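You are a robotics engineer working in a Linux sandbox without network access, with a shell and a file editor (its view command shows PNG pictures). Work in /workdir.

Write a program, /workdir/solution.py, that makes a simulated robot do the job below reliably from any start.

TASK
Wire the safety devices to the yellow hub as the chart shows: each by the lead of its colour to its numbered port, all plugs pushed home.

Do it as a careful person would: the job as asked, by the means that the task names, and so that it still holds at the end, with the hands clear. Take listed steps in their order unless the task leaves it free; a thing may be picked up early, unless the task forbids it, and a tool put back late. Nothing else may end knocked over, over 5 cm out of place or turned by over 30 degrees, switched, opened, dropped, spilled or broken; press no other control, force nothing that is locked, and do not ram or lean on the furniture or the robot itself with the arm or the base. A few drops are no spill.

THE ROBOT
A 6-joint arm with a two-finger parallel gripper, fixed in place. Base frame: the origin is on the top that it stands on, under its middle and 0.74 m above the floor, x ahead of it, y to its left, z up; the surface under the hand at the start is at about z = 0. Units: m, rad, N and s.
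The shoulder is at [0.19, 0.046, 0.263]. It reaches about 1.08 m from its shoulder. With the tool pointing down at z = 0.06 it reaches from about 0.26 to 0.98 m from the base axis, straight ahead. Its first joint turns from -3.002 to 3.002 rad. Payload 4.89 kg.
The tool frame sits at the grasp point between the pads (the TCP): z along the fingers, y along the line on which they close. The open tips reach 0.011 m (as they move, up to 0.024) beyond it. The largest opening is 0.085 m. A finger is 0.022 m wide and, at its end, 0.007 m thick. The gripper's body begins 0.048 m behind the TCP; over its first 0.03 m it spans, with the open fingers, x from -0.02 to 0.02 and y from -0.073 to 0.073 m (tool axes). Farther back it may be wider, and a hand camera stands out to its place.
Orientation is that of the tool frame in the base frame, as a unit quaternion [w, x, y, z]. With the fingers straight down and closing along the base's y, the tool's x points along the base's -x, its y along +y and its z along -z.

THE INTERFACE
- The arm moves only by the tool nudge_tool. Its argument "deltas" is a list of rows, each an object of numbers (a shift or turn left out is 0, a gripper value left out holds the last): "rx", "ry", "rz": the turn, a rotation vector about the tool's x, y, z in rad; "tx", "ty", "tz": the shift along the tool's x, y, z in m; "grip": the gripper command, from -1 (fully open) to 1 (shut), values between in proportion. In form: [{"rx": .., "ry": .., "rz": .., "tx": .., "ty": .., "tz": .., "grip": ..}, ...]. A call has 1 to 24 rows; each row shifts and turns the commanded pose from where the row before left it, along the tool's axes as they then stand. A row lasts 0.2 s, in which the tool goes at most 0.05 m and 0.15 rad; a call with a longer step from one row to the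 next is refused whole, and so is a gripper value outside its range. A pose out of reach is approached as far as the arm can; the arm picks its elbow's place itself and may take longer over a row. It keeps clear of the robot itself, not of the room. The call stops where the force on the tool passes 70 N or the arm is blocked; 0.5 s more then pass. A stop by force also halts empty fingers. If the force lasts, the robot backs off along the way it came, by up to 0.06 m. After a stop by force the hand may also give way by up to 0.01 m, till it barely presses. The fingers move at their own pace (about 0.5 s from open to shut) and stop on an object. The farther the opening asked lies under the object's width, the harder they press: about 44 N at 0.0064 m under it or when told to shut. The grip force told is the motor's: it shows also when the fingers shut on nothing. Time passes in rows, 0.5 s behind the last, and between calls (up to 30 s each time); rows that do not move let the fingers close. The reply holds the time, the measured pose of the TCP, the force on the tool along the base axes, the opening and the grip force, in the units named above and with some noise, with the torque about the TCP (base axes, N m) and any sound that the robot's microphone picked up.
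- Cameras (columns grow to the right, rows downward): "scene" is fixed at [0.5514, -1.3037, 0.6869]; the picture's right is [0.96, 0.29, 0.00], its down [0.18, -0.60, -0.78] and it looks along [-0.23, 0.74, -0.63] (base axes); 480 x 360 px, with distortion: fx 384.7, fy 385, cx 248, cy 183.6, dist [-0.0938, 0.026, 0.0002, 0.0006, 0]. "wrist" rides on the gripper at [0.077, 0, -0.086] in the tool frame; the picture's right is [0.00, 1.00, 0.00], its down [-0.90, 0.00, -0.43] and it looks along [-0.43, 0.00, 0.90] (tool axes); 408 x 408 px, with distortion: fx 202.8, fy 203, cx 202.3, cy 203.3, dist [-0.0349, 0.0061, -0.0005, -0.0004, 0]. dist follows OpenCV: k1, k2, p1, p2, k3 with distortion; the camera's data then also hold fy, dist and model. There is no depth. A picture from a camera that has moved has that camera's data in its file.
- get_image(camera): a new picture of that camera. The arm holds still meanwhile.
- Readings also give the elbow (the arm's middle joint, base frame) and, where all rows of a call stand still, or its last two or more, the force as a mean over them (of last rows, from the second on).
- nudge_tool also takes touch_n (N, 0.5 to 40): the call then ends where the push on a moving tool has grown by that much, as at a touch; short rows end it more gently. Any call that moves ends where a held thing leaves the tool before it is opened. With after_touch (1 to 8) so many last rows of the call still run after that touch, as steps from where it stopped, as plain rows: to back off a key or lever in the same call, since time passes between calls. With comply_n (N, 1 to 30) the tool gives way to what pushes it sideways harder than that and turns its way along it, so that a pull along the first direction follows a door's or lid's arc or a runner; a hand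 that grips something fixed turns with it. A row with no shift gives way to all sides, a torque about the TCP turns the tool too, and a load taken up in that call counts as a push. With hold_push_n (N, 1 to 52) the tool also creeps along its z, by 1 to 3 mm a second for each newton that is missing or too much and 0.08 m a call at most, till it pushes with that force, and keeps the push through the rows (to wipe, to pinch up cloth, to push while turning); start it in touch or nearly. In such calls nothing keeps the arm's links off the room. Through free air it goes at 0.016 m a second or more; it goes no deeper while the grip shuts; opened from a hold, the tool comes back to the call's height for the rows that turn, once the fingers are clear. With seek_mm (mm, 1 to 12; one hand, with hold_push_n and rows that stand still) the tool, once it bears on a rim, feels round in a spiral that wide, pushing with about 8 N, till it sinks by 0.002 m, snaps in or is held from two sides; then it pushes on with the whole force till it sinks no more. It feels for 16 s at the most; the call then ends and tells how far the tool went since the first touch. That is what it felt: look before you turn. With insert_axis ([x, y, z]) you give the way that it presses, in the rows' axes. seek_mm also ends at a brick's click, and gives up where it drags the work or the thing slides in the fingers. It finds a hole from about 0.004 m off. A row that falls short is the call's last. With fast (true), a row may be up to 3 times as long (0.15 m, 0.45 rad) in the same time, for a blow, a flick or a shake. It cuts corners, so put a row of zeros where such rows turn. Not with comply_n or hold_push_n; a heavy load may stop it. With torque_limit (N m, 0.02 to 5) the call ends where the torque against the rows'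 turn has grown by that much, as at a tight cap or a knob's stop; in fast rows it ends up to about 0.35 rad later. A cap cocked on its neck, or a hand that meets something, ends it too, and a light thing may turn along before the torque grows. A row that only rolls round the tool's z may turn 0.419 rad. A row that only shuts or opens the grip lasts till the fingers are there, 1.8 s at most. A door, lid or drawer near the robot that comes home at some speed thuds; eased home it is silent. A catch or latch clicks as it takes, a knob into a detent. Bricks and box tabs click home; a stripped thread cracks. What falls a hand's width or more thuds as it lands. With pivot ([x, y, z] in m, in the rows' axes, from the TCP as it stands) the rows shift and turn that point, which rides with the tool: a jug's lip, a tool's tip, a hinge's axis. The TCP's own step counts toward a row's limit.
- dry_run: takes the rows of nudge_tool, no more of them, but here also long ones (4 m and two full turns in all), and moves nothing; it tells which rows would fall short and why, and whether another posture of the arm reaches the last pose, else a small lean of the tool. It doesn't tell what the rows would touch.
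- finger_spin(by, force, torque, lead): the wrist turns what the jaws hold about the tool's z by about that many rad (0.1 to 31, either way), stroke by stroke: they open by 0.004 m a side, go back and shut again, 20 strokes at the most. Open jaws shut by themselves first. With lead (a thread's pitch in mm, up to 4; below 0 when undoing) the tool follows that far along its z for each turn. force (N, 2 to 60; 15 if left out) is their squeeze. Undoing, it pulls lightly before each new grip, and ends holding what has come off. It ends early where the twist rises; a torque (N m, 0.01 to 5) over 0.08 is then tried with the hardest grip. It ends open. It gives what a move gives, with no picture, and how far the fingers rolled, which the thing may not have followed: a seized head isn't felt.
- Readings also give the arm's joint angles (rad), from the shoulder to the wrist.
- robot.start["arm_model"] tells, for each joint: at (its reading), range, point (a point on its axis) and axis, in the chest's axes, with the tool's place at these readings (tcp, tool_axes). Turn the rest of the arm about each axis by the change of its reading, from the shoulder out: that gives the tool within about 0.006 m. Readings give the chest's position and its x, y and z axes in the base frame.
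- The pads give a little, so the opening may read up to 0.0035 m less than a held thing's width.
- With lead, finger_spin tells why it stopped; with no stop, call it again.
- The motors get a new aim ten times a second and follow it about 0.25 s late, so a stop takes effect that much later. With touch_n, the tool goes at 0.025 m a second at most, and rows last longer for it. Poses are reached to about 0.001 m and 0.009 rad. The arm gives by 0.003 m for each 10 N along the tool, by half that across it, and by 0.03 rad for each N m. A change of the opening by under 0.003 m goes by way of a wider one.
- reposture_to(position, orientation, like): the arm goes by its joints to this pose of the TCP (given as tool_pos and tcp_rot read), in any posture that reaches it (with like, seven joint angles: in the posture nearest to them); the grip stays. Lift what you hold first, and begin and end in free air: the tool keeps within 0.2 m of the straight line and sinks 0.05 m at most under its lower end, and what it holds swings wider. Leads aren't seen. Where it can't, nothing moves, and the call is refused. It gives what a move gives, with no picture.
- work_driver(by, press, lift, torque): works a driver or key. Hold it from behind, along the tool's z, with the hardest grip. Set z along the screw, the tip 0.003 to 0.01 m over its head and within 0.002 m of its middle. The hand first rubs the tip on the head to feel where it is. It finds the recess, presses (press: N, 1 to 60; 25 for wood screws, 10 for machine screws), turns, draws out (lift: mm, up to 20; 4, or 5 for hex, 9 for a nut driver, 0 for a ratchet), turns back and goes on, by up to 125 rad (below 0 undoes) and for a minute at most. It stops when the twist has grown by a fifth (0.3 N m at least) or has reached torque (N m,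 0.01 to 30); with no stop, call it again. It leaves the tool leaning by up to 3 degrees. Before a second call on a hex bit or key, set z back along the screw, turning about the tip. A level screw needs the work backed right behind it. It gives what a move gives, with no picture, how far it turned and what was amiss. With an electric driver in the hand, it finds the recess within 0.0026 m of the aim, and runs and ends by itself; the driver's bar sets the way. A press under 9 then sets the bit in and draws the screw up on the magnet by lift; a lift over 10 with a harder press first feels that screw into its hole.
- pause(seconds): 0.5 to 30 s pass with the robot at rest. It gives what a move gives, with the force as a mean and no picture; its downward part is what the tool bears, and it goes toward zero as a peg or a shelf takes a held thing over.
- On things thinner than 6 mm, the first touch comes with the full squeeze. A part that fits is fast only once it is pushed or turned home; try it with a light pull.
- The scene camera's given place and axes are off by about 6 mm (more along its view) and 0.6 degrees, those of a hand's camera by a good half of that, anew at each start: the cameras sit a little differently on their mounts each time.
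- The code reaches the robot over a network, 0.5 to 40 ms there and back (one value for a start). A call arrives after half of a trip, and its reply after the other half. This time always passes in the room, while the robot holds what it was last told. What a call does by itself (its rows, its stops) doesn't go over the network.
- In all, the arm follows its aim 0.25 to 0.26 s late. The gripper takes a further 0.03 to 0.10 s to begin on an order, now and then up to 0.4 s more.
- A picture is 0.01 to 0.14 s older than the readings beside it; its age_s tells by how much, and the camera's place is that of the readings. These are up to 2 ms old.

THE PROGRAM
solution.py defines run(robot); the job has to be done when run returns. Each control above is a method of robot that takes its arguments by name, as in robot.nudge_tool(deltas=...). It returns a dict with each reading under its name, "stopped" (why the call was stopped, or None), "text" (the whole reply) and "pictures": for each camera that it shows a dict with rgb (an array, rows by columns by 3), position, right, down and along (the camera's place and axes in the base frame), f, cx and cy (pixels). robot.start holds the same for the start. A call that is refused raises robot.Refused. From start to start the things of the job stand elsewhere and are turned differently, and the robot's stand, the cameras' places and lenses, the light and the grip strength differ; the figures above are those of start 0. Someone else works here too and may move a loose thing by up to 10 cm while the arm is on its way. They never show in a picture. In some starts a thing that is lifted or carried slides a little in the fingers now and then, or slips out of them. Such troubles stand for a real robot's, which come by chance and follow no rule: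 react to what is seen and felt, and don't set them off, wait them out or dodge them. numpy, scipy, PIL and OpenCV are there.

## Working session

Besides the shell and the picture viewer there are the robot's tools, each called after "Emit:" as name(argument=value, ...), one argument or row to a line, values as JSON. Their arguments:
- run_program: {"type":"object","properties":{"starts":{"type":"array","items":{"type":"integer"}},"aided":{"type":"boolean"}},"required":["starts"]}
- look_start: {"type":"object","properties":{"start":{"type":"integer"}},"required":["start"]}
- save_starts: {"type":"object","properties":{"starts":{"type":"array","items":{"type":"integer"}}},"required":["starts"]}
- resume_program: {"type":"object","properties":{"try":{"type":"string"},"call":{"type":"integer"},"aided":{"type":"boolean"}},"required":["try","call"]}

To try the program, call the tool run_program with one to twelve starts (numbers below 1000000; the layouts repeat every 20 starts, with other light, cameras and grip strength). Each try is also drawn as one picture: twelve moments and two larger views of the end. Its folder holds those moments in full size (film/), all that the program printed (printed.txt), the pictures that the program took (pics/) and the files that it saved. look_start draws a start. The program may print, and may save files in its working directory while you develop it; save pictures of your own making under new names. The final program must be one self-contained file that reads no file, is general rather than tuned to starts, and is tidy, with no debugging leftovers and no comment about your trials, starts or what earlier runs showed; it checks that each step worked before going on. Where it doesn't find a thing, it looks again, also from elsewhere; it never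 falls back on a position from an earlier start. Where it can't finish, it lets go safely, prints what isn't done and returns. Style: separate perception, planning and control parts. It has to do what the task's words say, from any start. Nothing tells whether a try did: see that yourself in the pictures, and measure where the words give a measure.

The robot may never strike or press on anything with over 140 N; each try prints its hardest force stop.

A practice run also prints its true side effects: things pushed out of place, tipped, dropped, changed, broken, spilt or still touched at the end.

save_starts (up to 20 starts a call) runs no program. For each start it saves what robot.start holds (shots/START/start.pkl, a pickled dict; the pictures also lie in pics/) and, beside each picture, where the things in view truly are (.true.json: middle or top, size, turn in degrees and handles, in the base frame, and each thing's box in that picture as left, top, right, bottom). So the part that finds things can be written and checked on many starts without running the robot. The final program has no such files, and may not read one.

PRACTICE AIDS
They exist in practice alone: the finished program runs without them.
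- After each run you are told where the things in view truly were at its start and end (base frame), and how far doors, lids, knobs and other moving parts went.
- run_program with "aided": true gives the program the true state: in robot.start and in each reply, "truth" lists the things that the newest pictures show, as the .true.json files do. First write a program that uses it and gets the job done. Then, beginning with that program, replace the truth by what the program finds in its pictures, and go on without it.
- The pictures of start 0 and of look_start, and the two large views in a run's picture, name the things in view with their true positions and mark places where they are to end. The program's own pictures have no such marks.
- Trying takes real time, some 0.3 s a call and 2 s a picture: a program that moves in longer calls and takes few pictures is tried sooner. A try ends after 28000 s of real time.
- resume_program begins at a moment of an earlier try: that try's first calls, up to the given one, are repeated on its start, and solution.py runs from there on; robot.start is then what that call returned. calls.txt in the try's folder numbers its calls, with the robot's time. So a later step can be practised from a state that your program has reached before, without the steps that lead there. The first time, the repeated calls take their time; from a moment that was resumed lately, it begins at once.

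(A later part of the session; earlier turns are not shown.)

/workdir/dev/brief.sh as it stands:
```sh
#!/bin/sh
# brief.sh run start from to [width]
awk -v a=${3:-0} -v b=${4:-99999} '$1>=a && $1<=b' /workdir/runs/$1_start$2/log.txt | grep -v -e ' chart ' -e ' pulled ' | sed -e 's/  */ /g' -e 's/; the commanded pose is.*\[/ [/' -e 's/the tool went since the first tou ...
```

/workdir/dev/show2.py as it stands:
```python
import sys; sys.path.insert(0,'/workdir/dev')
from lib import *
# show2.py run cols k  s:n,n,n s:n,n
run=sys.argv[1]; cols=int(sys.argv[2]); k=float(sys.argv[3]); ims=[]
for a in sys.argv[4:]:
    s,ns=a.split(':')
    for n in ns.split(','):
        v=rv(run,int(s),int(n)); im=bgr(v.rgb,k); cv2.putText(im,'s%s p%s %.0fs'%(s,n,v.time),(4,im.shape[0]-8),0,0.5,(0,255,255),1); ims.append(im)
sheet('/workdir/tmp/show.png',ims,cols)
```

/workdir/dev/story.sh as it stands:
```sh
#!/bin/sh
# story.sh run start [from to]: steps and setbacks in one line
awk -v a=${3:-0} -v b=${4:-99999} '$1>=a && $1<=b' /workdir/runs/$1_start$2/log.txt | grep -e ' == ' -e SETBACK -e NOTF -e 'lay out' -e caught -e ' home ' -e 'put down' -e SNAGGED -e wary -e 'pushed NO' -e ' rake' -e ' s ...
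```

Emit:
run_program(
  starts=[69,63,62,64,70,71,72,73,74,75,78,65],
)

```text
start 69: the program ran to its end; ended at 826 s after 471 calls; force stops 0; side effects: none; picture: runs/032_start69/film.png
truly, at the start (base frame, m): red lead middle [0.821, -0.619, 0.003]; red plug middle [0.859, -0.505, 0.007], turned 172.0 degrees; red plug middle [0.817, -0.499, 0.007], turned 172.0 degrees; green lead middle [0.285, -0.122, 0.003]; green plug middle [0.364, -0.028, 0.007], turned 165.0 degrees; green plug middle [0.324, -0.017, 0.007], turned 165.0 degrees; blue lead middle [0.727, -0.523, 0.005]; blue plug middle [0.806, -0.432, 0.007], turned 150.0 degrees; blue plug middle [0.77, -0.41, 0.007], turned 150.0 degrees; orange lead middle [0.177, 0.183, 0.003]; orange plug middle [0.296, 0.198, 0.007], turned 107.0 degrees; orange plug middle [0.284, 0.238, 0.007], turned 107.0 degrees; white lead middle [0.748, -0.439, 0.003]; white plug middle [0.824, -0.346, 0.007], turned 151.0 degrees; white plug middle [0.788, -0.326, 0.007], turned 151.0 degrees; purple lead middle [0.348, 0.06, 0.003]
truly, at the end (base frame, m): red lead middle [0.588, -0.275, 0.151]; red plug middle [0.61, -0.196, 0.055], turned 88.0 degrees; red plug middle [0.607, -0.351, 0.055], turned 132.0 degrees; green lead middle [0.521, -0.223, 0.133]; green plug middle [0.553, -0.14, 0.055], turned 135.0 degrees; green plug middle [0.559, -0.303, 0.055], turned 88.0 degrees; blue lead middle [0.537, -0.209, 0.101]; blue plug middle [0.512, -0.257, 0.055], turned 137.0 degrees; blue plug middle [0.638, -0.224, 0.055], turned 159.0 degrees; orange lead middle [0.424, -0.143, 0.12]; orange plug middle [0.496, -0.084, 0.055], turned 46.0 degrees; orange plug middle [0.465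, -0.209, 0.055], turned 137.0 degrees; white lead middle [0.527, -0.179, 0.097]; white plug middle [0.417, -0.162, 0.055], turned 93.0 degrees; white plug middle [0.581, -0.168, 0.055], turned 135.0 degrees; purple lead middle [0.448, -0.091, 0.145]

start 63: the program ran to its end; ended at 817 s after 503 calls; force stops 1, the hardest at 70 N; side effects: none; picture: runs/032_start63/film.png
truly, at the start (base frame, m): red lead middle [0.812, -0.39, 0.003]; red plug middle [0.912, -0.324, 0.007], turned 134.0 degrees; red plug middle [0.883, -0.294, 0.007], turned 134.0 degrees; green lead middle [0.391, 0.032, 0.003]; green plug middle [0.481, 0.112, 0.007], turned 142.0 degrees; green plug middle [0.448, 0.138, 0.007], turned 142.0 degrees; blue lead middle [0.68, -0.579, 0.003]; blue plug middle [0.765, -0.494, 0.007], turned 145.0 degrees; blue plug middle [0.73, -0.47, 0.007], turned 145.0 degrees; orange lead middle [0.204, 0.145, 0.003]; orange plug middle [0.321, 0.173, 0.007], turned 113.0 degrees; orange plug middle [0.304, 0.212, 0.007], turned 113.0 degrees; white lead middle [0.637, -0.471, 0.003]; white plug middle [0.717, -0.381, 0.007], turned 148.0 degrees; white plug middle [0.681, -0.359, 0.007], turned 148.0 degrees; purple lead middle [0.25, -0.014, 0.003]
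truly, at the end (base frame, m): red lead middle [0.613, -0.279, 0.155]; red plug middle [0.61, -0.196, 0.055], turned 84.0 degrees; red plug middle [0.607, -0.352, 0.055], turned 134.0 degrees; green lead middle [0.53, -0.227, 0.147]; green plug middle [0.553, -0.14, 0.055], turned 132.0 degrees; green plug middle [0.559, -0.304, 0.055], turned 135.0 degrees; blue lead middle [0.58, -0.275, 0.15]; blue plug middle [0.512, -0.257, 0.055], turned 137.0 degrees; blue plug middle [0.639, -0.225, 0.055], turned -139.0 degrees; orange lead middle [0.434, -0.138, 0.134]; orange plug middle [0.497, -0.083, 0.055], turned -86.0 degrees; orange plug middle [0.464, -0.21, 0.055], turned 135.0 degrees; white lead middle [0.493, -0.202, 0.088]; white plug middle [0.581, -0.168, 0.055], turned 136.0 degrees; white plug middle [0.417, -0.162, 0.055], turned -156.0 degrees; purple lead middle [0.437, -0.095, 0.153]

start 62: the program ran to its end; ended at 701 s after 420 calls; force stops 0; side effects: none; picture: runs/032_start62/film.png
truly, at the start (base frame, m): red lead middle [0.084, -0.941, 0.003]; red plug middle [0.202, -0.956, 0.007], turned 93.0 degrees; red plug middle [0.2, -0.914, 0.007], turned 93.0 degrees; green lead middle [0.231, -0.299, 0.007]; green plug middle [0.346, -0.337, 0.007], turned 85.0 degrees; green plug middle [0.349, -0.295, 0.007], turned 85.0 degrees; blue lead middle [0.243, -0.798, 0.003]; blue plug middle [0.351, -0.759, 0.007], turned 110.0 degrees; blue plug middle [0.336, -0.719, 0.007], turned 110.0 degrees; orange lead middle [0.188, -0.041, 0.003]; orange plug middle [0.304, -0.072, 0.007], turned 85.0 degrees; orange plug middle [0.307, -0.03, 0.007], turned 85.0 degrees; white lead middle [0.091, -0.737, 0.003];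 white plug middle [0.195, -0.782, 0.007], turned 63.0 degrees; white plug middle [0.213, -0.744, 0.007], turned 63.0 degrees; purple lead middle [0.229, -0.156, 0.003]
truly, at the end (base frame, m): red lead middle [0.162, -0.609, 0.15]; red plug middle [0.242, -0.57, 0.055], turned 45.0 degrees; red plug middle [0.129, -0.678, 0.055], turned 87.0 degrees; green lead middle [0.161, -0.536, 0.148]; green plug middle [0.24, -0.49, 0.055], turned 92.0 degrees; green plug middle [0.129, -0.61, 0.055], turned 131.0 degrees; blue lead middle [0.16, -0.624, 0.142]; blue plug middle [0.241, -0.61, 0.055], turned 83.0 degrees; blue plug middle [0.129, -0.544, 0.055], turned 89.0 degrees; orange lead middle [0.141, -0.414, 0.084]; orange plug middle [0.241, -0.41, 0.055], turned -41.0 degrees; orange plug middle [0.129, -0.477, 0.055], turned 91.0 degrees; white lead middle [0.145, -0.497, 0.12]; white plug middle [0.129, -0.41, 0.055], turned 46.0 degrees; white plug middle [0.241, -0.53, 0.055], turned 89.0 degrees; purple lead middle [0.19, -0.386, 0.156]

start 64: the program ran to its end; ended at 782 s after 465 calls; force stops 0; side effects: none; picture: runs/032_start64/film.png
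truly, at the start (base frame, m): red lead middle [0.123, -0.878, 0.003]; red plug middle [0.211, -0.955, 0.007], turned 52.0 degrees; red plug middle [0.236, -0.922, 0.007], turned 52.0 degrees; green lead middle [0.136, -0.274, 0.003]; green plug middle [0.257, -0.262, 0.007], turned 109.0 degrees; green plug middle [0.243, -0.223, 0.007], turned 109.0 degrees; blue lead middle [0.283, -0.773, 0.003]; blue plug middle [0.393, -0.821, 0.007], turned 76.0 degrees; blue plug middle [0.403, -0.78, 0.007], turned 76.0 degrees; orange lead middle [0.213, -0.063, 0.005]; orange plug middle [0.323, -0.021, 0.007], turned -72.0 degrees; orange plug middle [0.312, -0.004, 0.009], turned -53.0 degrees; white lead middle [0.295, -0.727, 0.008]; white plug middle [0.41, -0.693, 0.007], turned 118.0 degrees; white plug middle [0.39, -0.656, 0.007], turned 118.0 degrees; purple lead middle [0.253, -0.156, 0.003]
truly, at the end (base frame, m): red lead middle [0.222, -0.635, 0.159]; red plug middle [0.292, -0.57, 0.055], turned 44.0 degrees; red plug middle [0.18, -0.677, 0.055], turned 92.0 degrees; green lead middle [0.212, -0.533, 0.144]; green plug middle [0.292, -0.49, 0.055], turned 91.0 degrees; green plug middle [0.18, -0.61, 0.055], turned 25.0 degrees; blue lead middle [0.215, -0.611, 0.151]; blue plug middle [0.292, -0.61, 0.055], turned 49.0 degrees; blue plug middle [0.18, -0.544, 0.055], turned 90.0 degrees; orange lead middle [0.232, -0.436, 0.161]; orange plug middle [0.18, -0.476, 0.055], turned -92.0 degrees; orange plug middle [0.292, -0.41, 0.055], turned 89.0 degrees; white lead middle [0.213, -0.481, 0.136]; white plug middle [0.18, -0.409, 0.055], turned 45.0 degrees; white plug middle [0.292, -0.53, 0.055], turned 90.0 degrees; purple lead middle [0.238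, -0.393, 0.157]

start 70: the program ran to its end; ended at 778 s after 450 calls; force stops 0; side effects: none; picture: runs/032_start70/film.png
truly, at the start (base frame, m): red lead middle [0.196, -0.983, 0.003]; red plug middle [0.315, -0.987, 0.007], turned 98.0 degrees; red plug middle [0.309, -0.946, 0.007], turned 98.0 degrees; green lead middle [0.287, -0.335, 0.015]; green plug middle [0.401, -0.344, 0.007], turned 126.0 degrees; green plug middle [0.377, -0.31, 0.007], turned 127.0 degrees; blue lead middle [0.308, -0.786, 0.003]; blue plug middle [0.414, -0.735, 0.007], turned 119.0 degrees; blue plug middle [0.393, -0.698, 0.007], turned 119.0 degrees; orange lead middle [0.265, -0.097, 0.003]; orange plug middle [0.385, -0.095, 0.007], turned 101.0 degrees; orange plug middle [0.378, -0.054, 0.007], turned 101.0 degrees; white lead middle [0.124, -0.765, 0.003]; white plug middle [0.228, -0.794, 0.007], turned 80.0 degrees; white plug middle [0.236, -0.753, 0.007], turned 80.0 degrees; purple lead middle [0.246, -0.191, 0.003]
truly, at the end (base frame, m): red lead middle [0.205, -0.607, 0.148]; red plug middle [0.179, -0.678, 0.055], turned 89.0 degrees; red plug middle [0.292, -0.57, 0.055], turned 151.0 degrees; green lead middle [0.226, -0.555, 0.15]; green plug middle [0.291, -0.49, 0.055], turned 92.0 degrees; green plug middle [0.179, -0.61, 0.055], turned 44.0 degrees; blue lead middle [0.225, -0.584, 0.16]; blue plug middle [0.291, -0.61, 0.055], turned 47.0 degrees; blue plug middle [0.179, -0.543, 0.055], turned 91.0 degrees; orange lead middle [0.206, -0.416, 0.154]; orange plug middle [0.179, -0.477, 0.055], turned 89.0 degrees; orange plug middle [0.291, -0.41, 0.055], turned 130.0 degrees; white lead middle [0.209, -0.455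, 0.119]; white plug middle [0.179, -0.409, 0.055], turned 90.0 degrees; white plug middle [0.291, -0.529, 0.055], turned 91.0 degrees; purple lead middle [0.241, -0.382, 0.154]

start 71: the program ran to its end; ended at 1050 s after 554 calls; force stops 0; side effects: none; picture: runs/032_start71/film.png
truly, at the start (base frame, m): red lead middle [0.799, -0.392, 0.003]; red plug middle [0.881, -0.321, 0.007], turned 122.0 degrees; red plug middle [0.858, -0.286, 0.007], turned 122.0 degrees; green lead middle [0.443, -0.045, 0.021]; green plug middle [0.538, 0.015, 0.007], turned 137.0 degrees; green plug middle [0.507, 0.043, 0.007], turned 137.0 degrees; blue lead middle [0.727, -0.315, 0.003]; blue plug middle [0.823, -0.253, 0.007], turned 122.0 degrees; blue plug middle [0.801, -0.217, 0.007], turned 122.0 degrees; orange lead middle [0.265, 0.118, 0.003]; orange plug middle [0.334, 0.216, 0.007], turned 155.0 degrees; orange plug middle [0.295, 0.234, 0.007], turned 155.0 degrees; white lead middle [0.68, -0.43, 0.003]; white plug middle [0.784, -0.37, 0.007], turned 130.0 degrees; white plug middle [0.758, -0.338, 0.007], turned 130.0 degrees; purple lead middle [0.287, -0.034, 0.003]
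truly, at the end (base frame, m): red lead middle [0.636, -0.276, 0.147]; red plug middle [0.61, -0.197, 0.055], turned 90.0 degrees; red plug middle [0.606, -0.352, 0.055], turned 132.0 degrees; green lead middle [0.55, -0.232, 0.136]; green plug middle [0.553, -0.14, 0.055], turned 136.0 degrees; green plug middle [0.559, -0.305, 0.055], turned 149.0 degrees; blue lead middle [0.567, -0.231, 0.151]; blue plug middle [0.512, -0.257, 0.055], turned 135.0 degrees; blue plug middle [0.638, -0.225, 0.055], turned -91.0 degrees; orange lead middle [0.418, -0.147, 0.103]; orange plug middle [0.464, -0.209, 0.055], turned 134.0 degrees; orange plug middle [0.497, -0.083, 0.055], turned 176.0 degrees; white lead middle [0.483, -0.21, 0.115]; white plug middle [0.417, -0.162, 0.055], turned 91.0 degrees; white plug middle [0.581, -0.168, 0.055], turned 136.0 degrees; purple lead middle [0.43, -0.105, 0.088]

start 72: the program ran to its end; ended at 732 s after 448 calls; force stops 0; side effects: none; picture: runs/032_start72/film.png
truly, at the start (base frame, m): red lead middle [0.222, -0.97, 0.003]; red plug middle [0.341, -0.982, 0.007], turned 95.0 degrees; red plug middle [0.338, -0.94, 0.007], turned 95.0 degrees; green lead middle [0.275, -0.245, 0.003]; green plug middle [0.38, -0.302, 0.007], turned 71.0 degrees; green plug middle [0.393, -0.262, 0.007], turned 71.0 degrees; blue lead middle [0.111, -0.835, 0.003]; blue plug middle [0.226, -0.871, 0.007], turned 83.0 degrees; blue plug middle [0.231, -0.83, 0.007], turned 83.0 degrees; orange lead middle [0.295, -0.083, 0.003]; orange plug middle [0.413, -0.107, 0.007], turned 88.0 degrees; orange plug middle [0.414, -0.065, 0.007], turned 88.0 degrees; white lead middle [0.312, -0.756, 0.003]; white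 plug middle [0.407, -0.703, 0.007], turned 113.0 degrees; white plug middle [0.391, -0.664, 0.007], turned 113.0 degrees; purple lead middle [0.246, -0.246, 0.006]
truly, at the end (base frame, m): red lead middle [0.215, -0.623, 0.154]; red plug middle [0.292, -0.57, 0.055], turned 34.0 degrees; red plug middle [0.179, -0.677, 0.055], turned 74.0 degrees; green lead middle [0.213, -0.537, 0.148]; green plug middle [0.291, -0.49, 0.055], turned 88.0 degrees; green plug middle [0.179, -0.61, 0.055], turned 94.0 degrees; blue lead middle [0.205, -0.623, 0.134]; blue plug middle [0.292, -0.61, 0.055], turned 45.0 degrees; blue plug middle [0.179, -0.543, 0.055], turned 88.0 degrees; orange lead middle [0.193, -0.405, 0.129]; orange plug middle [0.179, -0.476, 0.055], turned 89.0 degrees; orange plug middle [0.292, -0.41, 0.055], turned 137.0 degrees; white lead middle [0.199, -0.495, 0.126]; white plug middle [0.179, -0.409, 0.055], turned 45.0 degrees; white plug middle [0.291, -0.529, 0.055], turned 91.0 degrees; purple lead middle [0.247, -0.381, 0.153]

start 73: the program ran to its end; ended at 720 s after 410 calls; force stops 0; side effects: none; picture: runs/032_start73/film.png
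truly, at the start (base frame, m): red lead middle [0.947, 0.276, 0.003]; red plug middle [1.0, 0.384, 0.007], turned 164.0 degrees; red plug middle [0.959, 0.395, 0.007], turned 164.0 degrees; green lead middle [0.247, 0.131, 0.003]; green plug middle [0.25, 0.251, 0.007], turned -172.0 degrees; green plug middle [0.209, 0.245, 0.007], turned -172.0 degrees; blue lead middle [0.907, 0.195, 0.005]; blue plug middle [0.901, 0.312, 0.007], turned -168.0 degrees; blue plug middle [0.858, 0.307, 0.007], turned -164.0 degrees; orange lead middle [0.141, 0.28, 0.003]; orange plug middle [0.167, 0.397, 0.007], turned 177.0 degrees; orange plug middle [0.125, 0.398, 0.007], turned 177.0 degrees; white lead middle [0.817, 0.298, 0.003]; white plug middle [0.813, 0.418, 0.007], turned -168.0 degrees; white plug middle [0.772, 0.409, 0.007], turned -168.0 degrees; purple lead middle [0.227, 0.303, 0.005]
truly, at the end (base frame, m): red lead middle [0.638, 0.241, 0.154]; red plug middle [0.57, 0.293, 0.055], turned 134.0 degrees; red plug middle [0.678, 0.18, 0.055], turned 179.0 degrees; green lead middle [0.53, 0.208, 0.138]; green plug middle [0.49, 0.292, 0.055], turned -180.0 degrees; green plug middle [0.611, 0.18, 0.055], turned 110.0 degrees; blue lead middle [0.603, 0.211, 0.157]; blue plug middle [0.61, 0.293, 0.055], turned 144.0 degrees; blue plug middle [0.544, 0.18, 0.055], turned 178.0 degrees; orange lead middle [0.407, 0.209, 0.151]; orange plug middle [0.477, 0.18, 0.055], turned 180.0 degrees; orange plug middle [0.41, 0.293, 0.055], turned 176.0 degrees; white lead middle [0.484, 0.21, 0.14]; white plug middle [0.409, 0.18, 0.055], turned 135.0 degrees; white plug middle [0.53, 0.292, 0.055], turned 180.0 degrees; purple lead middle [0.364, 0.274, 0.124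]

start 74: the program ran to its end; ended at 1282 s after 648 calls; force stops 0; side effects: none; picture: runs/032_start74/film.png
truly, at the start (base frame, m): red lead middle [0.826, -0.508, 0.003]; red plug middle [0.934, -0.457, 0.007], turned 125.0 degrees; red plug middle [0.91, -0.423, 0.007], turned 125.0 degrees; green lead middle [0.23, -0.11, 0.003]; green plug middle [0.343, -0.07, 0.007], turned 120.0 degrees; green plug middle [0.323, -0.033, 0.007], turned 120.0 degrees; blue lead middle [0.801, -0.353, 0.003]; blue plug middle [0.828, -0.247, 0.007], turned 159.0 degrees; blue plug middle [0.789, -0.232, 0.007], turned 159.0 degrees; orange lead middle [0.17, 0.051, 0.003]; orange plug middle [0.243, 0.147, 0.007], turned 152.0 degrees; orange plug middle [0.206, 0.166, 0.007], turned 152.0 degrees; white lead middle [0.662, -0.44, 0.003]; white plug middle [0.767, -0.381, 0.007], turned 130.0 degrees; white plug middle [0.74, -0.349, 0.007], turned 130.0 degrees; purple lead middle [0.397, 0.019, 0.003]
truly, at the end (base frame, m): red lead middle [0.617, -0.279, 0.155]; red plug middle [0.609, -0.196, 0.055], turned 89.0 degrees; red plug middle [0.607, -0.351, 0.055], turned 136.0 degrees; green lead middle [0.542, -0.22, 0.163]; green plug middle [0.56, -0.304, 0.055], turned 126.0 degrees; green plug middle [0.553, -0.14, 0.055], turned 134.0 degrees; blue lead middle [0.603, -0.209, 0.114]; blue plug middle [0.638, -0.226, 0.057], turned 138.0 degrees; blue plug middle [0.512, -0.257, 0.055], turned 137.0 degrees; orange lead middle [0.423, -0.129, 0.087]; orange plug middle [0.496, -0.083, 0.055], turned 86.0 degrees; orange plug middle [0.464, -0.21, 0.055], turned 150.0 degrees; white lead middle [0.491, -0.211, 0.121];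 white plug middle [0.417, -0.162, 0.055], turned 90.0 degrees; white plug middle [0.581, -0.168, 0.055], turned 135.0 degrees; purple lead middle [0.449, -0.068, 0.059]

start 75: the program ran to its end; ended at 696 s after 417 calls; force stops 0; side effects: none; picture: runs/032_start75/film.png
truly, at the start (base frame, m): red lead middle [0.295, -0.844, 0.011]; red plug middle [0.411, -0.83, 0.007], turned 103.0 degrees; red plug middle [0.402, -0.789, 0.007], turned 103.0 degrees; green lead middle [0.281, -0.303, 0.008]; green plug middle [0.399, -0.332, 0.007], turned 91.0 degrees; green plug middle [0.398, -0.29, 0.007], turned 91.0 degrees; blue lead middle [0.089, -0.891, 0.003]; blue plug middle [0.208, -0.875, 0.007], turned 107.0 degrees; blue plug middle [0.195, -0.835, 0.007], turned 107.0 degrees; orange lead middle [0.281, -0.072, 0.003]; orange plug middle [0.39, -0.122, 0.007], turned 75.0 degrees; orange plug middle [0.401, -0.081, 0.007], turned 75.0 degrees; white lead middle [0.212, -0.778, 0.003]; white plug middle [0.32, -0.832, 0.007], turned 73.0 degrees; white plug middle [0.332, -0.792, 0.007], turned 73.0 degrees; purple lead middle [0.221, -0.247, 0.003]
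truly, at the end (base frame, m): red lead middle [0.246, -0.637, 0.151]; red plug middle [0.292, -0.57, 0.055], turned 42.0 degrees; red plug middle [0.179, -0.677, 0.055], turned 89.0 degrees; green lead middle [0.215, -0.537, 0.149]; green plug middle [0.291, -0.49, 0.055], turned 89.0 degrees; green plug middle [0.179, -0.61, 0.055], turned 111.0 degrees; blue lead middle [0.195, -0.618, 0.12]; blue plug middle [0.291, -0.61, 0.055], turned -4.0 degrees; blue plug middle [0.18, -0.543, 0.055], turned 90.0 degrees; orange lead middle [0.206, -0.408, 0.15]; orange plug middle [0.179, -0.476, 0.055], turned 91.0 degrees; orange plug middle [0.291, -0.41, 0.055], turned 106.0 degrees; white lead middle [0.198, -0.495, 0.122]; white plug middle [0.179, -0.409, 0.055], turned 41.0 degrees; white plug middle [0.291, -0.529, 0.055], turned 88.0 degrees; purple lead middle [0.244, -0.384, 0.154]

start 78: the program ran to its end; ended at 1035 s after 585 calls; force stops 1, the hardest at 70 N; side effects: none; picture: runs/032_start78/film.png
truly, at the start (base frame, m): red lead middle [0.255, -0.957, 0.003]; red plug middle [0.374, -0.966, 0.007], turned 96.0 degrees; red plug middle [0.369, -0.924, 0.007], turned 96.0 degrees; green lead middle [0.086, -0.277, 0.003]; green plug middle [0.206, -0.274, 0.007], turned 101.0 degrees; green plug middle [0.197, -0.233, 0.007], turned 101.0 degrees; blue lead middle [0.137, -0.865, 0.003]; blue plug middle [0.255, -0.884, 0.007], turned 89.0 degrees; blue plug middle [0.256, -0.842, 0.007], turned 89.0 degrees; orange lead middle [0.157, -0.096, 0.003]; orange plug middle [0.276, -0.08, 0.007], turned 107.0 degrees; orange plug middle [0.263, -0.04, 0.007], turned 107.0 degrees; white lead middle [0.304, -0.745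, 0.003]; white plug middle [0.423, -0.746, 0.007], turned 96.0 degrees; white plug middle [0.418, -0.704, 0.007], turned 97.0 degrees; purple lead middle [0.268, -0.158, 0.003]
truly, at the end (base frame, m): red lead middle [0.233, -0.625, 0.155]; red plug middle [0.292, -0.57, 0.055], turned 42.0 degrees; red plug middle [0.18, -0.678, 0.055], turned 85.0 degrees; green lead middle [0.207, -0.53, 0.142]; green plug middle [0.292, -0.49, 0.055], turned 93.0 degrees; green plug middle [0.18, -0.61, 0.055], turned 92.0 degrees; blue lead middle [0.196, -0.62, 0.118]; blue plug middle [0.292, -0.61, 0.055], turned -3.0 degrees; blue plug middle [0.18, -0.544, 0.055], turned 90.0 degrees; orange lead middle [0.219, -0.458, 0.103]; orange plug middle [0.292, -0.41, 0.055], turned 91.0 degrees; orange plug middle [0.18, -0.476, 0.055], turned 135.0 degrees; white lead middle [0.194, -0.486, 0.134]; white plug middle [0.181, -0.409, 0.055], turned 44.0 degrees; white plug middle [0.291, -0.53, 0.055], turned 91.0 degrees; purple lead middle [0.221, -0.43, 0.103]

start 65: the program ran to its end; ended at 984 s after 569 calls; force stops 0; side effects: none; picture: runs/032_start65/film.png
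truly, at the start (base frame, m): red lead middle [0.73, -0.578, 0.003]; red plug middle [0.82, -0.499, 0.007], turned 141.0 degrees; red plug middle [0.788, -0.473, 0.007], turned 141.0 degrees; green lead middle [0.318, -0.036, 0.003]; green plug middle [0.41, 0.041, 0.007], turned 140.0 degrees; green plug middle [0.378, 0.068, 0.007], turned 140.0 degrees; blue lead middle [0.775, -0.44, 0.005]; blue plug middle [0.884, -0.39, 0.007], turned 124.0 degrees; blue plug middle [0.861, -0.356, 0.007], turned 128.0 degrees; orange lead middle [0.269, 0.108, 0.003]; orange plug middle [0.343, 0.202, 0.007], turned 152.0 degrees; orange plug middle [0.306, 0.222, 0.007], turned 152.0 degrees; white lead middle [0.788, -0.367, 0.003]; white plug middle [0.845, -0.26, 0.007], turned 163.0 degrees; white plug middle [0.804, -0.25, 0.007], turned 162.0 degrees; purple lead middle [0.37, 0.047, 0.004]
truly, at the end (base frame, m): red lead middle [0.589, -0.282, 0.155]; red plug middle [0.61, -0.196, 0.055], turned 90.0 degrees; red plug middle [0.607, -0.352, 0.055], turned 135.0 degrees; green lead middle [0.516, -0.23, 0.104]; green plug middle [0.559, -0.304, 0.055], turned 19.0 degrees; green plug middle [0.553, -0.14, 0.055], turned 133.0 degrees; blue lead middle [0.581, -0.275, 0.156]; blue plug middle [0.638, -0.224, 0.055], turned 87.0 degrees; blue plug middle [0.512, -0.257, 0.055], turned 133.0 degrees; orange lead middle [0.43, -0.142, 0.111]; orange plug middle [0.497, -0.083, 0.055], turned -136.0 degrees; orange plug middle [0.464, -0.21, 0.055], turned 134.0 degrees; white lead middle [0.491, -0.209, 0.082]; white plug middle [0.417, -0.162, 0.055], turned 90.0 degrees; white plug middle [0.581, -0.168, 0.055], turned 135.0 degrees; purple lead middle [0.443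, -0.105, 0.153]
```

```bash
cd /workdir; for s in 69 63 71 74 78 65; do echo "--- $s"; sh dev/story.sh 032 $s | cut -c1-1500; done; grep -h -B3 -A2 'passed its limit' runs/032_start63/log.txt runs/032_start78/log.txt | sed 's/  */ /g' | cut -c1-140
```

```text
--- 69
30p11 purple [];99p21 orange [];170p31 white [];206p38 white [2];278p46 orange [9];306p53 NO;328p53 purple [11];370p60 red [];445p70 blue [];534p80 green [];544p84 notthere;587p91 green [3];603p95 notthere;639p100 grip failed 0.0001;716p108 blue [8];747p115 red [6];802p125 home 8 2.0 3.9;
--- 63
30p11 purple [];52p16 put;70p21 rake;79p21 slip;152p31 orange [];221p41 white [];262p48 white [2];280p53 70N;331p64 wary 6;334p64 caught 2;337p64 caught 1;343p64 caught 2;406p67 orange [9];439p74 purple [11];474p81 red [];547p91 blue [];564p96 slip;637p106 green [];676p113 green [3];741p121 blue [8];776p128 red [6];
--- 71
31p11 purple [];103p19 NO;105p20 sweep;130p20 NO;133p21 sweep;161p21 NO;162p21 notin;165p21 wary 6;175p21 put;246p32 NO;286p34 orange [];357p44 white [];377p49 rake;406p51 white [2];478p59 orange [9];511p66 purple [11];547p73 red [];627p83 blue [];692p91 NO;694p92 sweep;724p92 NO;726p93 sweep;756p93 NO;758p93 notin;761p93 wary 6;786p93 put;870p106 green [];905p113 green [3];973p121 blue [8];1007p128 red [6];
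--- 74
31p11 purple [];103p21 orange [];130p26 put;210p36 white [];254p43 white [2];326p51 orange [9];362p58 purple [11];383p63 wary 6;421p65 NO;424p67 sweep;452p67 NO;455p69 sweep;484p69 NO;502p69 notin;505p69 wary 5;515p69 caught 3;534p69 caught 3;555p69 caught 3;576p69 caught 3;596p69 caught 3;613p69 caught 3;632p69 caught 3;653p69 caught 3;674p69 caught 3;695p69 caught 3;772p81 red [];805p88 NO;862p91 blue [];932p101 green [];960p106 put;999p113 green [3];1023p118 moved;1058p123 no slide;1058p123 no slide;1058p123 blocked;1148p131 blue [8];1182p138 red [6];1201p143 slip;1204p143 SETBACK2 slip;1231p148 wary 6;1234p148 caught 2;1238p148 caught 1;1242p148 caught 1;1248p148 caught 1;
--- 78
30p11 purple [];102p21 orange [];124p26 put;172p33 NO;179p33 seated plug was not gripped;203p40 moved;250p47 NO;253p49 sweep;279p49 NO;286p49 seated plug was not gripped;315p57 wary 6;377p62 white [];412p69 white [2];480p77 orange [9];511p84 NO;533p84 purple [11];564p89 wary 4;567p89 caught 2;572p89 caught 2;614p91 red [];695p101 blue [];766p111 green [];805p117 green [3];837p124 NO;880p125 blue [8];899p130 rake;912p130 slid [-0.5 -0.3 2.3] [ 0.8 -1.8 3.5];913p130 blocked;914p130 blue [8];935p135 rake;941p135 no slide;941p135 no slide;941p135 blocked;963p140 rake;992p142 red [6];
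--- 65
30p11 purple [];99p21 orange [];169p31 white [];205p38 white [2];274p46 orange [9];302p51 slid [-0.4 -1.3 0.6] [-2.4 2.2 0.7];304p52 still -0.03 0.4323679524120679;304p52 blocked;306p52 orange [9];337p57 slid [12.1 -1.7 -0.9] [-3.4 2.9 1.3];337p57 blocked;338p57 orange [9];368p62 slid [ 0.8 -1.4 -0.2] [-0.9 1.5 1.5];369p62 blocked;371p62 orange [9];404p67 slid [31.5 0.7 8.4] [-1.2 1. 4.6];404p67 blocked;406p67 orange [9];406p67 NOTFOUND;412p70 lay out again;504p78 purple [11];534p83 slid [-1.2 0.5 0.4] [-1. 0.1 -0.2];535p83 blocked;537p83 purple [11];571p88 put;610p95 red [];695p105 blue [];769p115 green [];797p120 put;835p127 green [3];904p135 blue [8];937p142 red [6];
 267.7 p50 see white | -39 -102 15 y-73 s-0 q0.84 
 276.2 p52 see white | -38 -103 19 y-71 s11 q0.86 
 278.8 p53 hov white | -38 -103 19 y-71 s11 q0.81 last 0.72
 280.3 p53 * stopped in row 5: the force on the tool passed its limit at 70 N (the readings a [0.3, 1.0, 0.5]
 280.3 p53 SETBACK the arm was stopped in row 5: the force on the tool passed its limit at 70 N (the readings are from after the stop); the 
 288.6 p53 == white [2]
 292.7 p55 see white | -39 -104 20 y-71 s18 q0.72 
--
 140.5 p31 * stopped in row 5: the force on the tool changed by as much as was asked; the com [0.5, -0.2, 0.5]
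 140.5 p31 touched [0.0006 0.0001 0.0041] [ 0.5 -0.2 0.5]
 141.4 p31 grasp 1.0 s85 r0 m8.0 w29 off [0.2 0.1 5.1] [-0.5 0.2 0. ]
 142.7 p31 * stopped in row 1: the force on the tool passed its limit at 70 N (the readings a [-0.8, 0.2, -0.2]
 172.7 p33 * [1.5, -0.3, 9.8]
 172.7 p33 pushed NO [ 2. -0.7 -21. ] 0.0148 ['the tool went since the first touch: [0.0013, -0.0009, -0.0001]']
```

```bash
cd /workdir && F="grep -v -e seat.*True.0.[6-9] -e ease -e firm -e as.much.as"; sh dev/brief.sh 032 74 362 775 150 | $F | grep -v 'caught 3'| head -50; grep 'caught 3' runs/032_start74/log.txt | head -3;  sh dev/brief.sh 032 74 1190 1300 150 | grep -v -e 'as much' -e ease -e 'seat .* True 0.[6-9][0-9]* -\?0\.'
```

```text
 362.3 p58 == purple [11]
 367.0 p60 see purple | -68 133 26 y-70 s20 q0.84 
 373.6 p62 see purple | -68 132 26 y-71 s24 q0.77 
 377.4 p63 hov purple | -68 132 25 y-71 s25 q0.77 last 0.78
 380.6 p63 grasp 2.2 s75 r-52 m6.0 w29 off [-0.2 -0.1 0.8] [-0.5 -0.1 -1.1]
 381.7 p63 * [2.8, 3.2, 5.8]
 383.4 p63 wary 6
 421.8 p65 * [1.4, -3.7, 5.7]
 421.8 p65 pushed NO [-1.9 5.1 -0.3] 0.014 [' [-0.0046, 0.0021, -0.0009]']
 424.2 p67 sweep
 452.9 p67 * [-1.2, 3.5, 7.3]
 452.9 p67 pushed NO [ 5.4 -0.7 -2.1] 0.0143 [' [0.0043, 0.0032, -0.0018]']
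 455.3 p69 sweep
 484.6 p69 pushed NO [ 0.2 -4.9 -34.3] 0.0142 [' [0.0036, -0.0024, -0.0328]']
 501.5 p69 anew -12.2
 502.9 p69 SETBACK the plug did not go in
 505.7 p69 wary 5
 725.0 p72 == purple [11]
 730.3 p74 see purple | 106 305 6 y117 s0 q0.75 
 736.2 p76 see purple | 105 306 7 y115 s-0 q0.84 
 745.1 p78 see purple | 104 305 6 y114 s0 q0.84 
 746.7 p79 hov purple | 104 305 6 y114 s0 q0.83 last 0.80
 749.8 p79 grasp 0.5 s85 r-0 m5.0 w29 off [-0.1 0.5 -0.8] [0.8 0.3 0.8]
 766.9 p81 pushed OK [ 0.3 0.1 -13.3] 0.0146 
 772.7 p81 == red []
 515.8 p69 caught 3 [-0.9  0.2  1.1] [-0.01, 0.04, 0.03]
 534.0 p69 caught 3 [-0.7  0.1  0.4] [-0.01, 0.0, 0.05]
 555.8 p69 caught 3 [-0.7 -0.4  1.2] [0.03, 0.03, 0.01]
1194.7 p142 see red | -34 -148 23 y41 s20 q0.84 
1196.3 p143 hov red | -34 -148 23 y42 s21 q0.85 last 0.86
1199.5 p143 grasp 0.2 s75 r-0 m11.0 w29 off [0.2 0.2 0.1] [-0.7 -0.1 -0.3]
1201.5 p143 * row 3: the held thing left the tool [1.0, -2.3, 0.0]
1201.5 p143 SETBACK the plug slipped out of the fingers
1204.0 p143 * row 4: the held thing left the tool [-0.4, -0.1, -1.4]
1204.0 p143 SETBACK2 the plug slipped out of the fingers
1213.0 p143 == red [6]
1216.3 p145 see red | -48 -149 24 y52 s20 q0.79 
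1223.5 p147 see red | -47 -148 25 y55 s26 q0.82 
1225.2 p148 hov red | -48 -149 26 y51 s27 q0.81 last 0.76
1228.4 p148 grasp 0.4 s65 r-0 m8.0 w29 off [-0. -0.1 -0.2] [-0.3 -0.9 0.1]
1231.0 p148 wary 6
1234.8 p148 caught 2 [-0.8 1. -2.6] [-0.03, 0.0, 0.0]
1238.8 p148 caught 1 [-1.7 2.6 -0.7] [0.0, -0.02, 0.01]
1242.8 p148 caught 1 [-0.4 1.3 -1.7] [0.03, -0.02, 0.04]
1248.5 p148 caught 1 [-1.1 -0.6 -1.9] [-0.02, -0.05, 0.03]
1268.4 p150 pushed OK [ 1.3 -0.4 -13.4] 0.0142 
1272.1 p150 firm -13.5 True
1277.9 p151 * [-1.1, -15.2, 1.7]
1280.0 p153 seat white 10 True 0.8 -2.0
1280.0 p153 seat white 2 True 0.82 -1.5
1280.0 p153 seat blue 0 True 0.68 -2.0
1280.0 p153 seat red 1 True 0.83 -1.0
```

```bash
cd /workdir && python3 dev/show2.py 032 4 0.95 74:63,65,67,69,148,149,150,151
```

```text
(no output)
```

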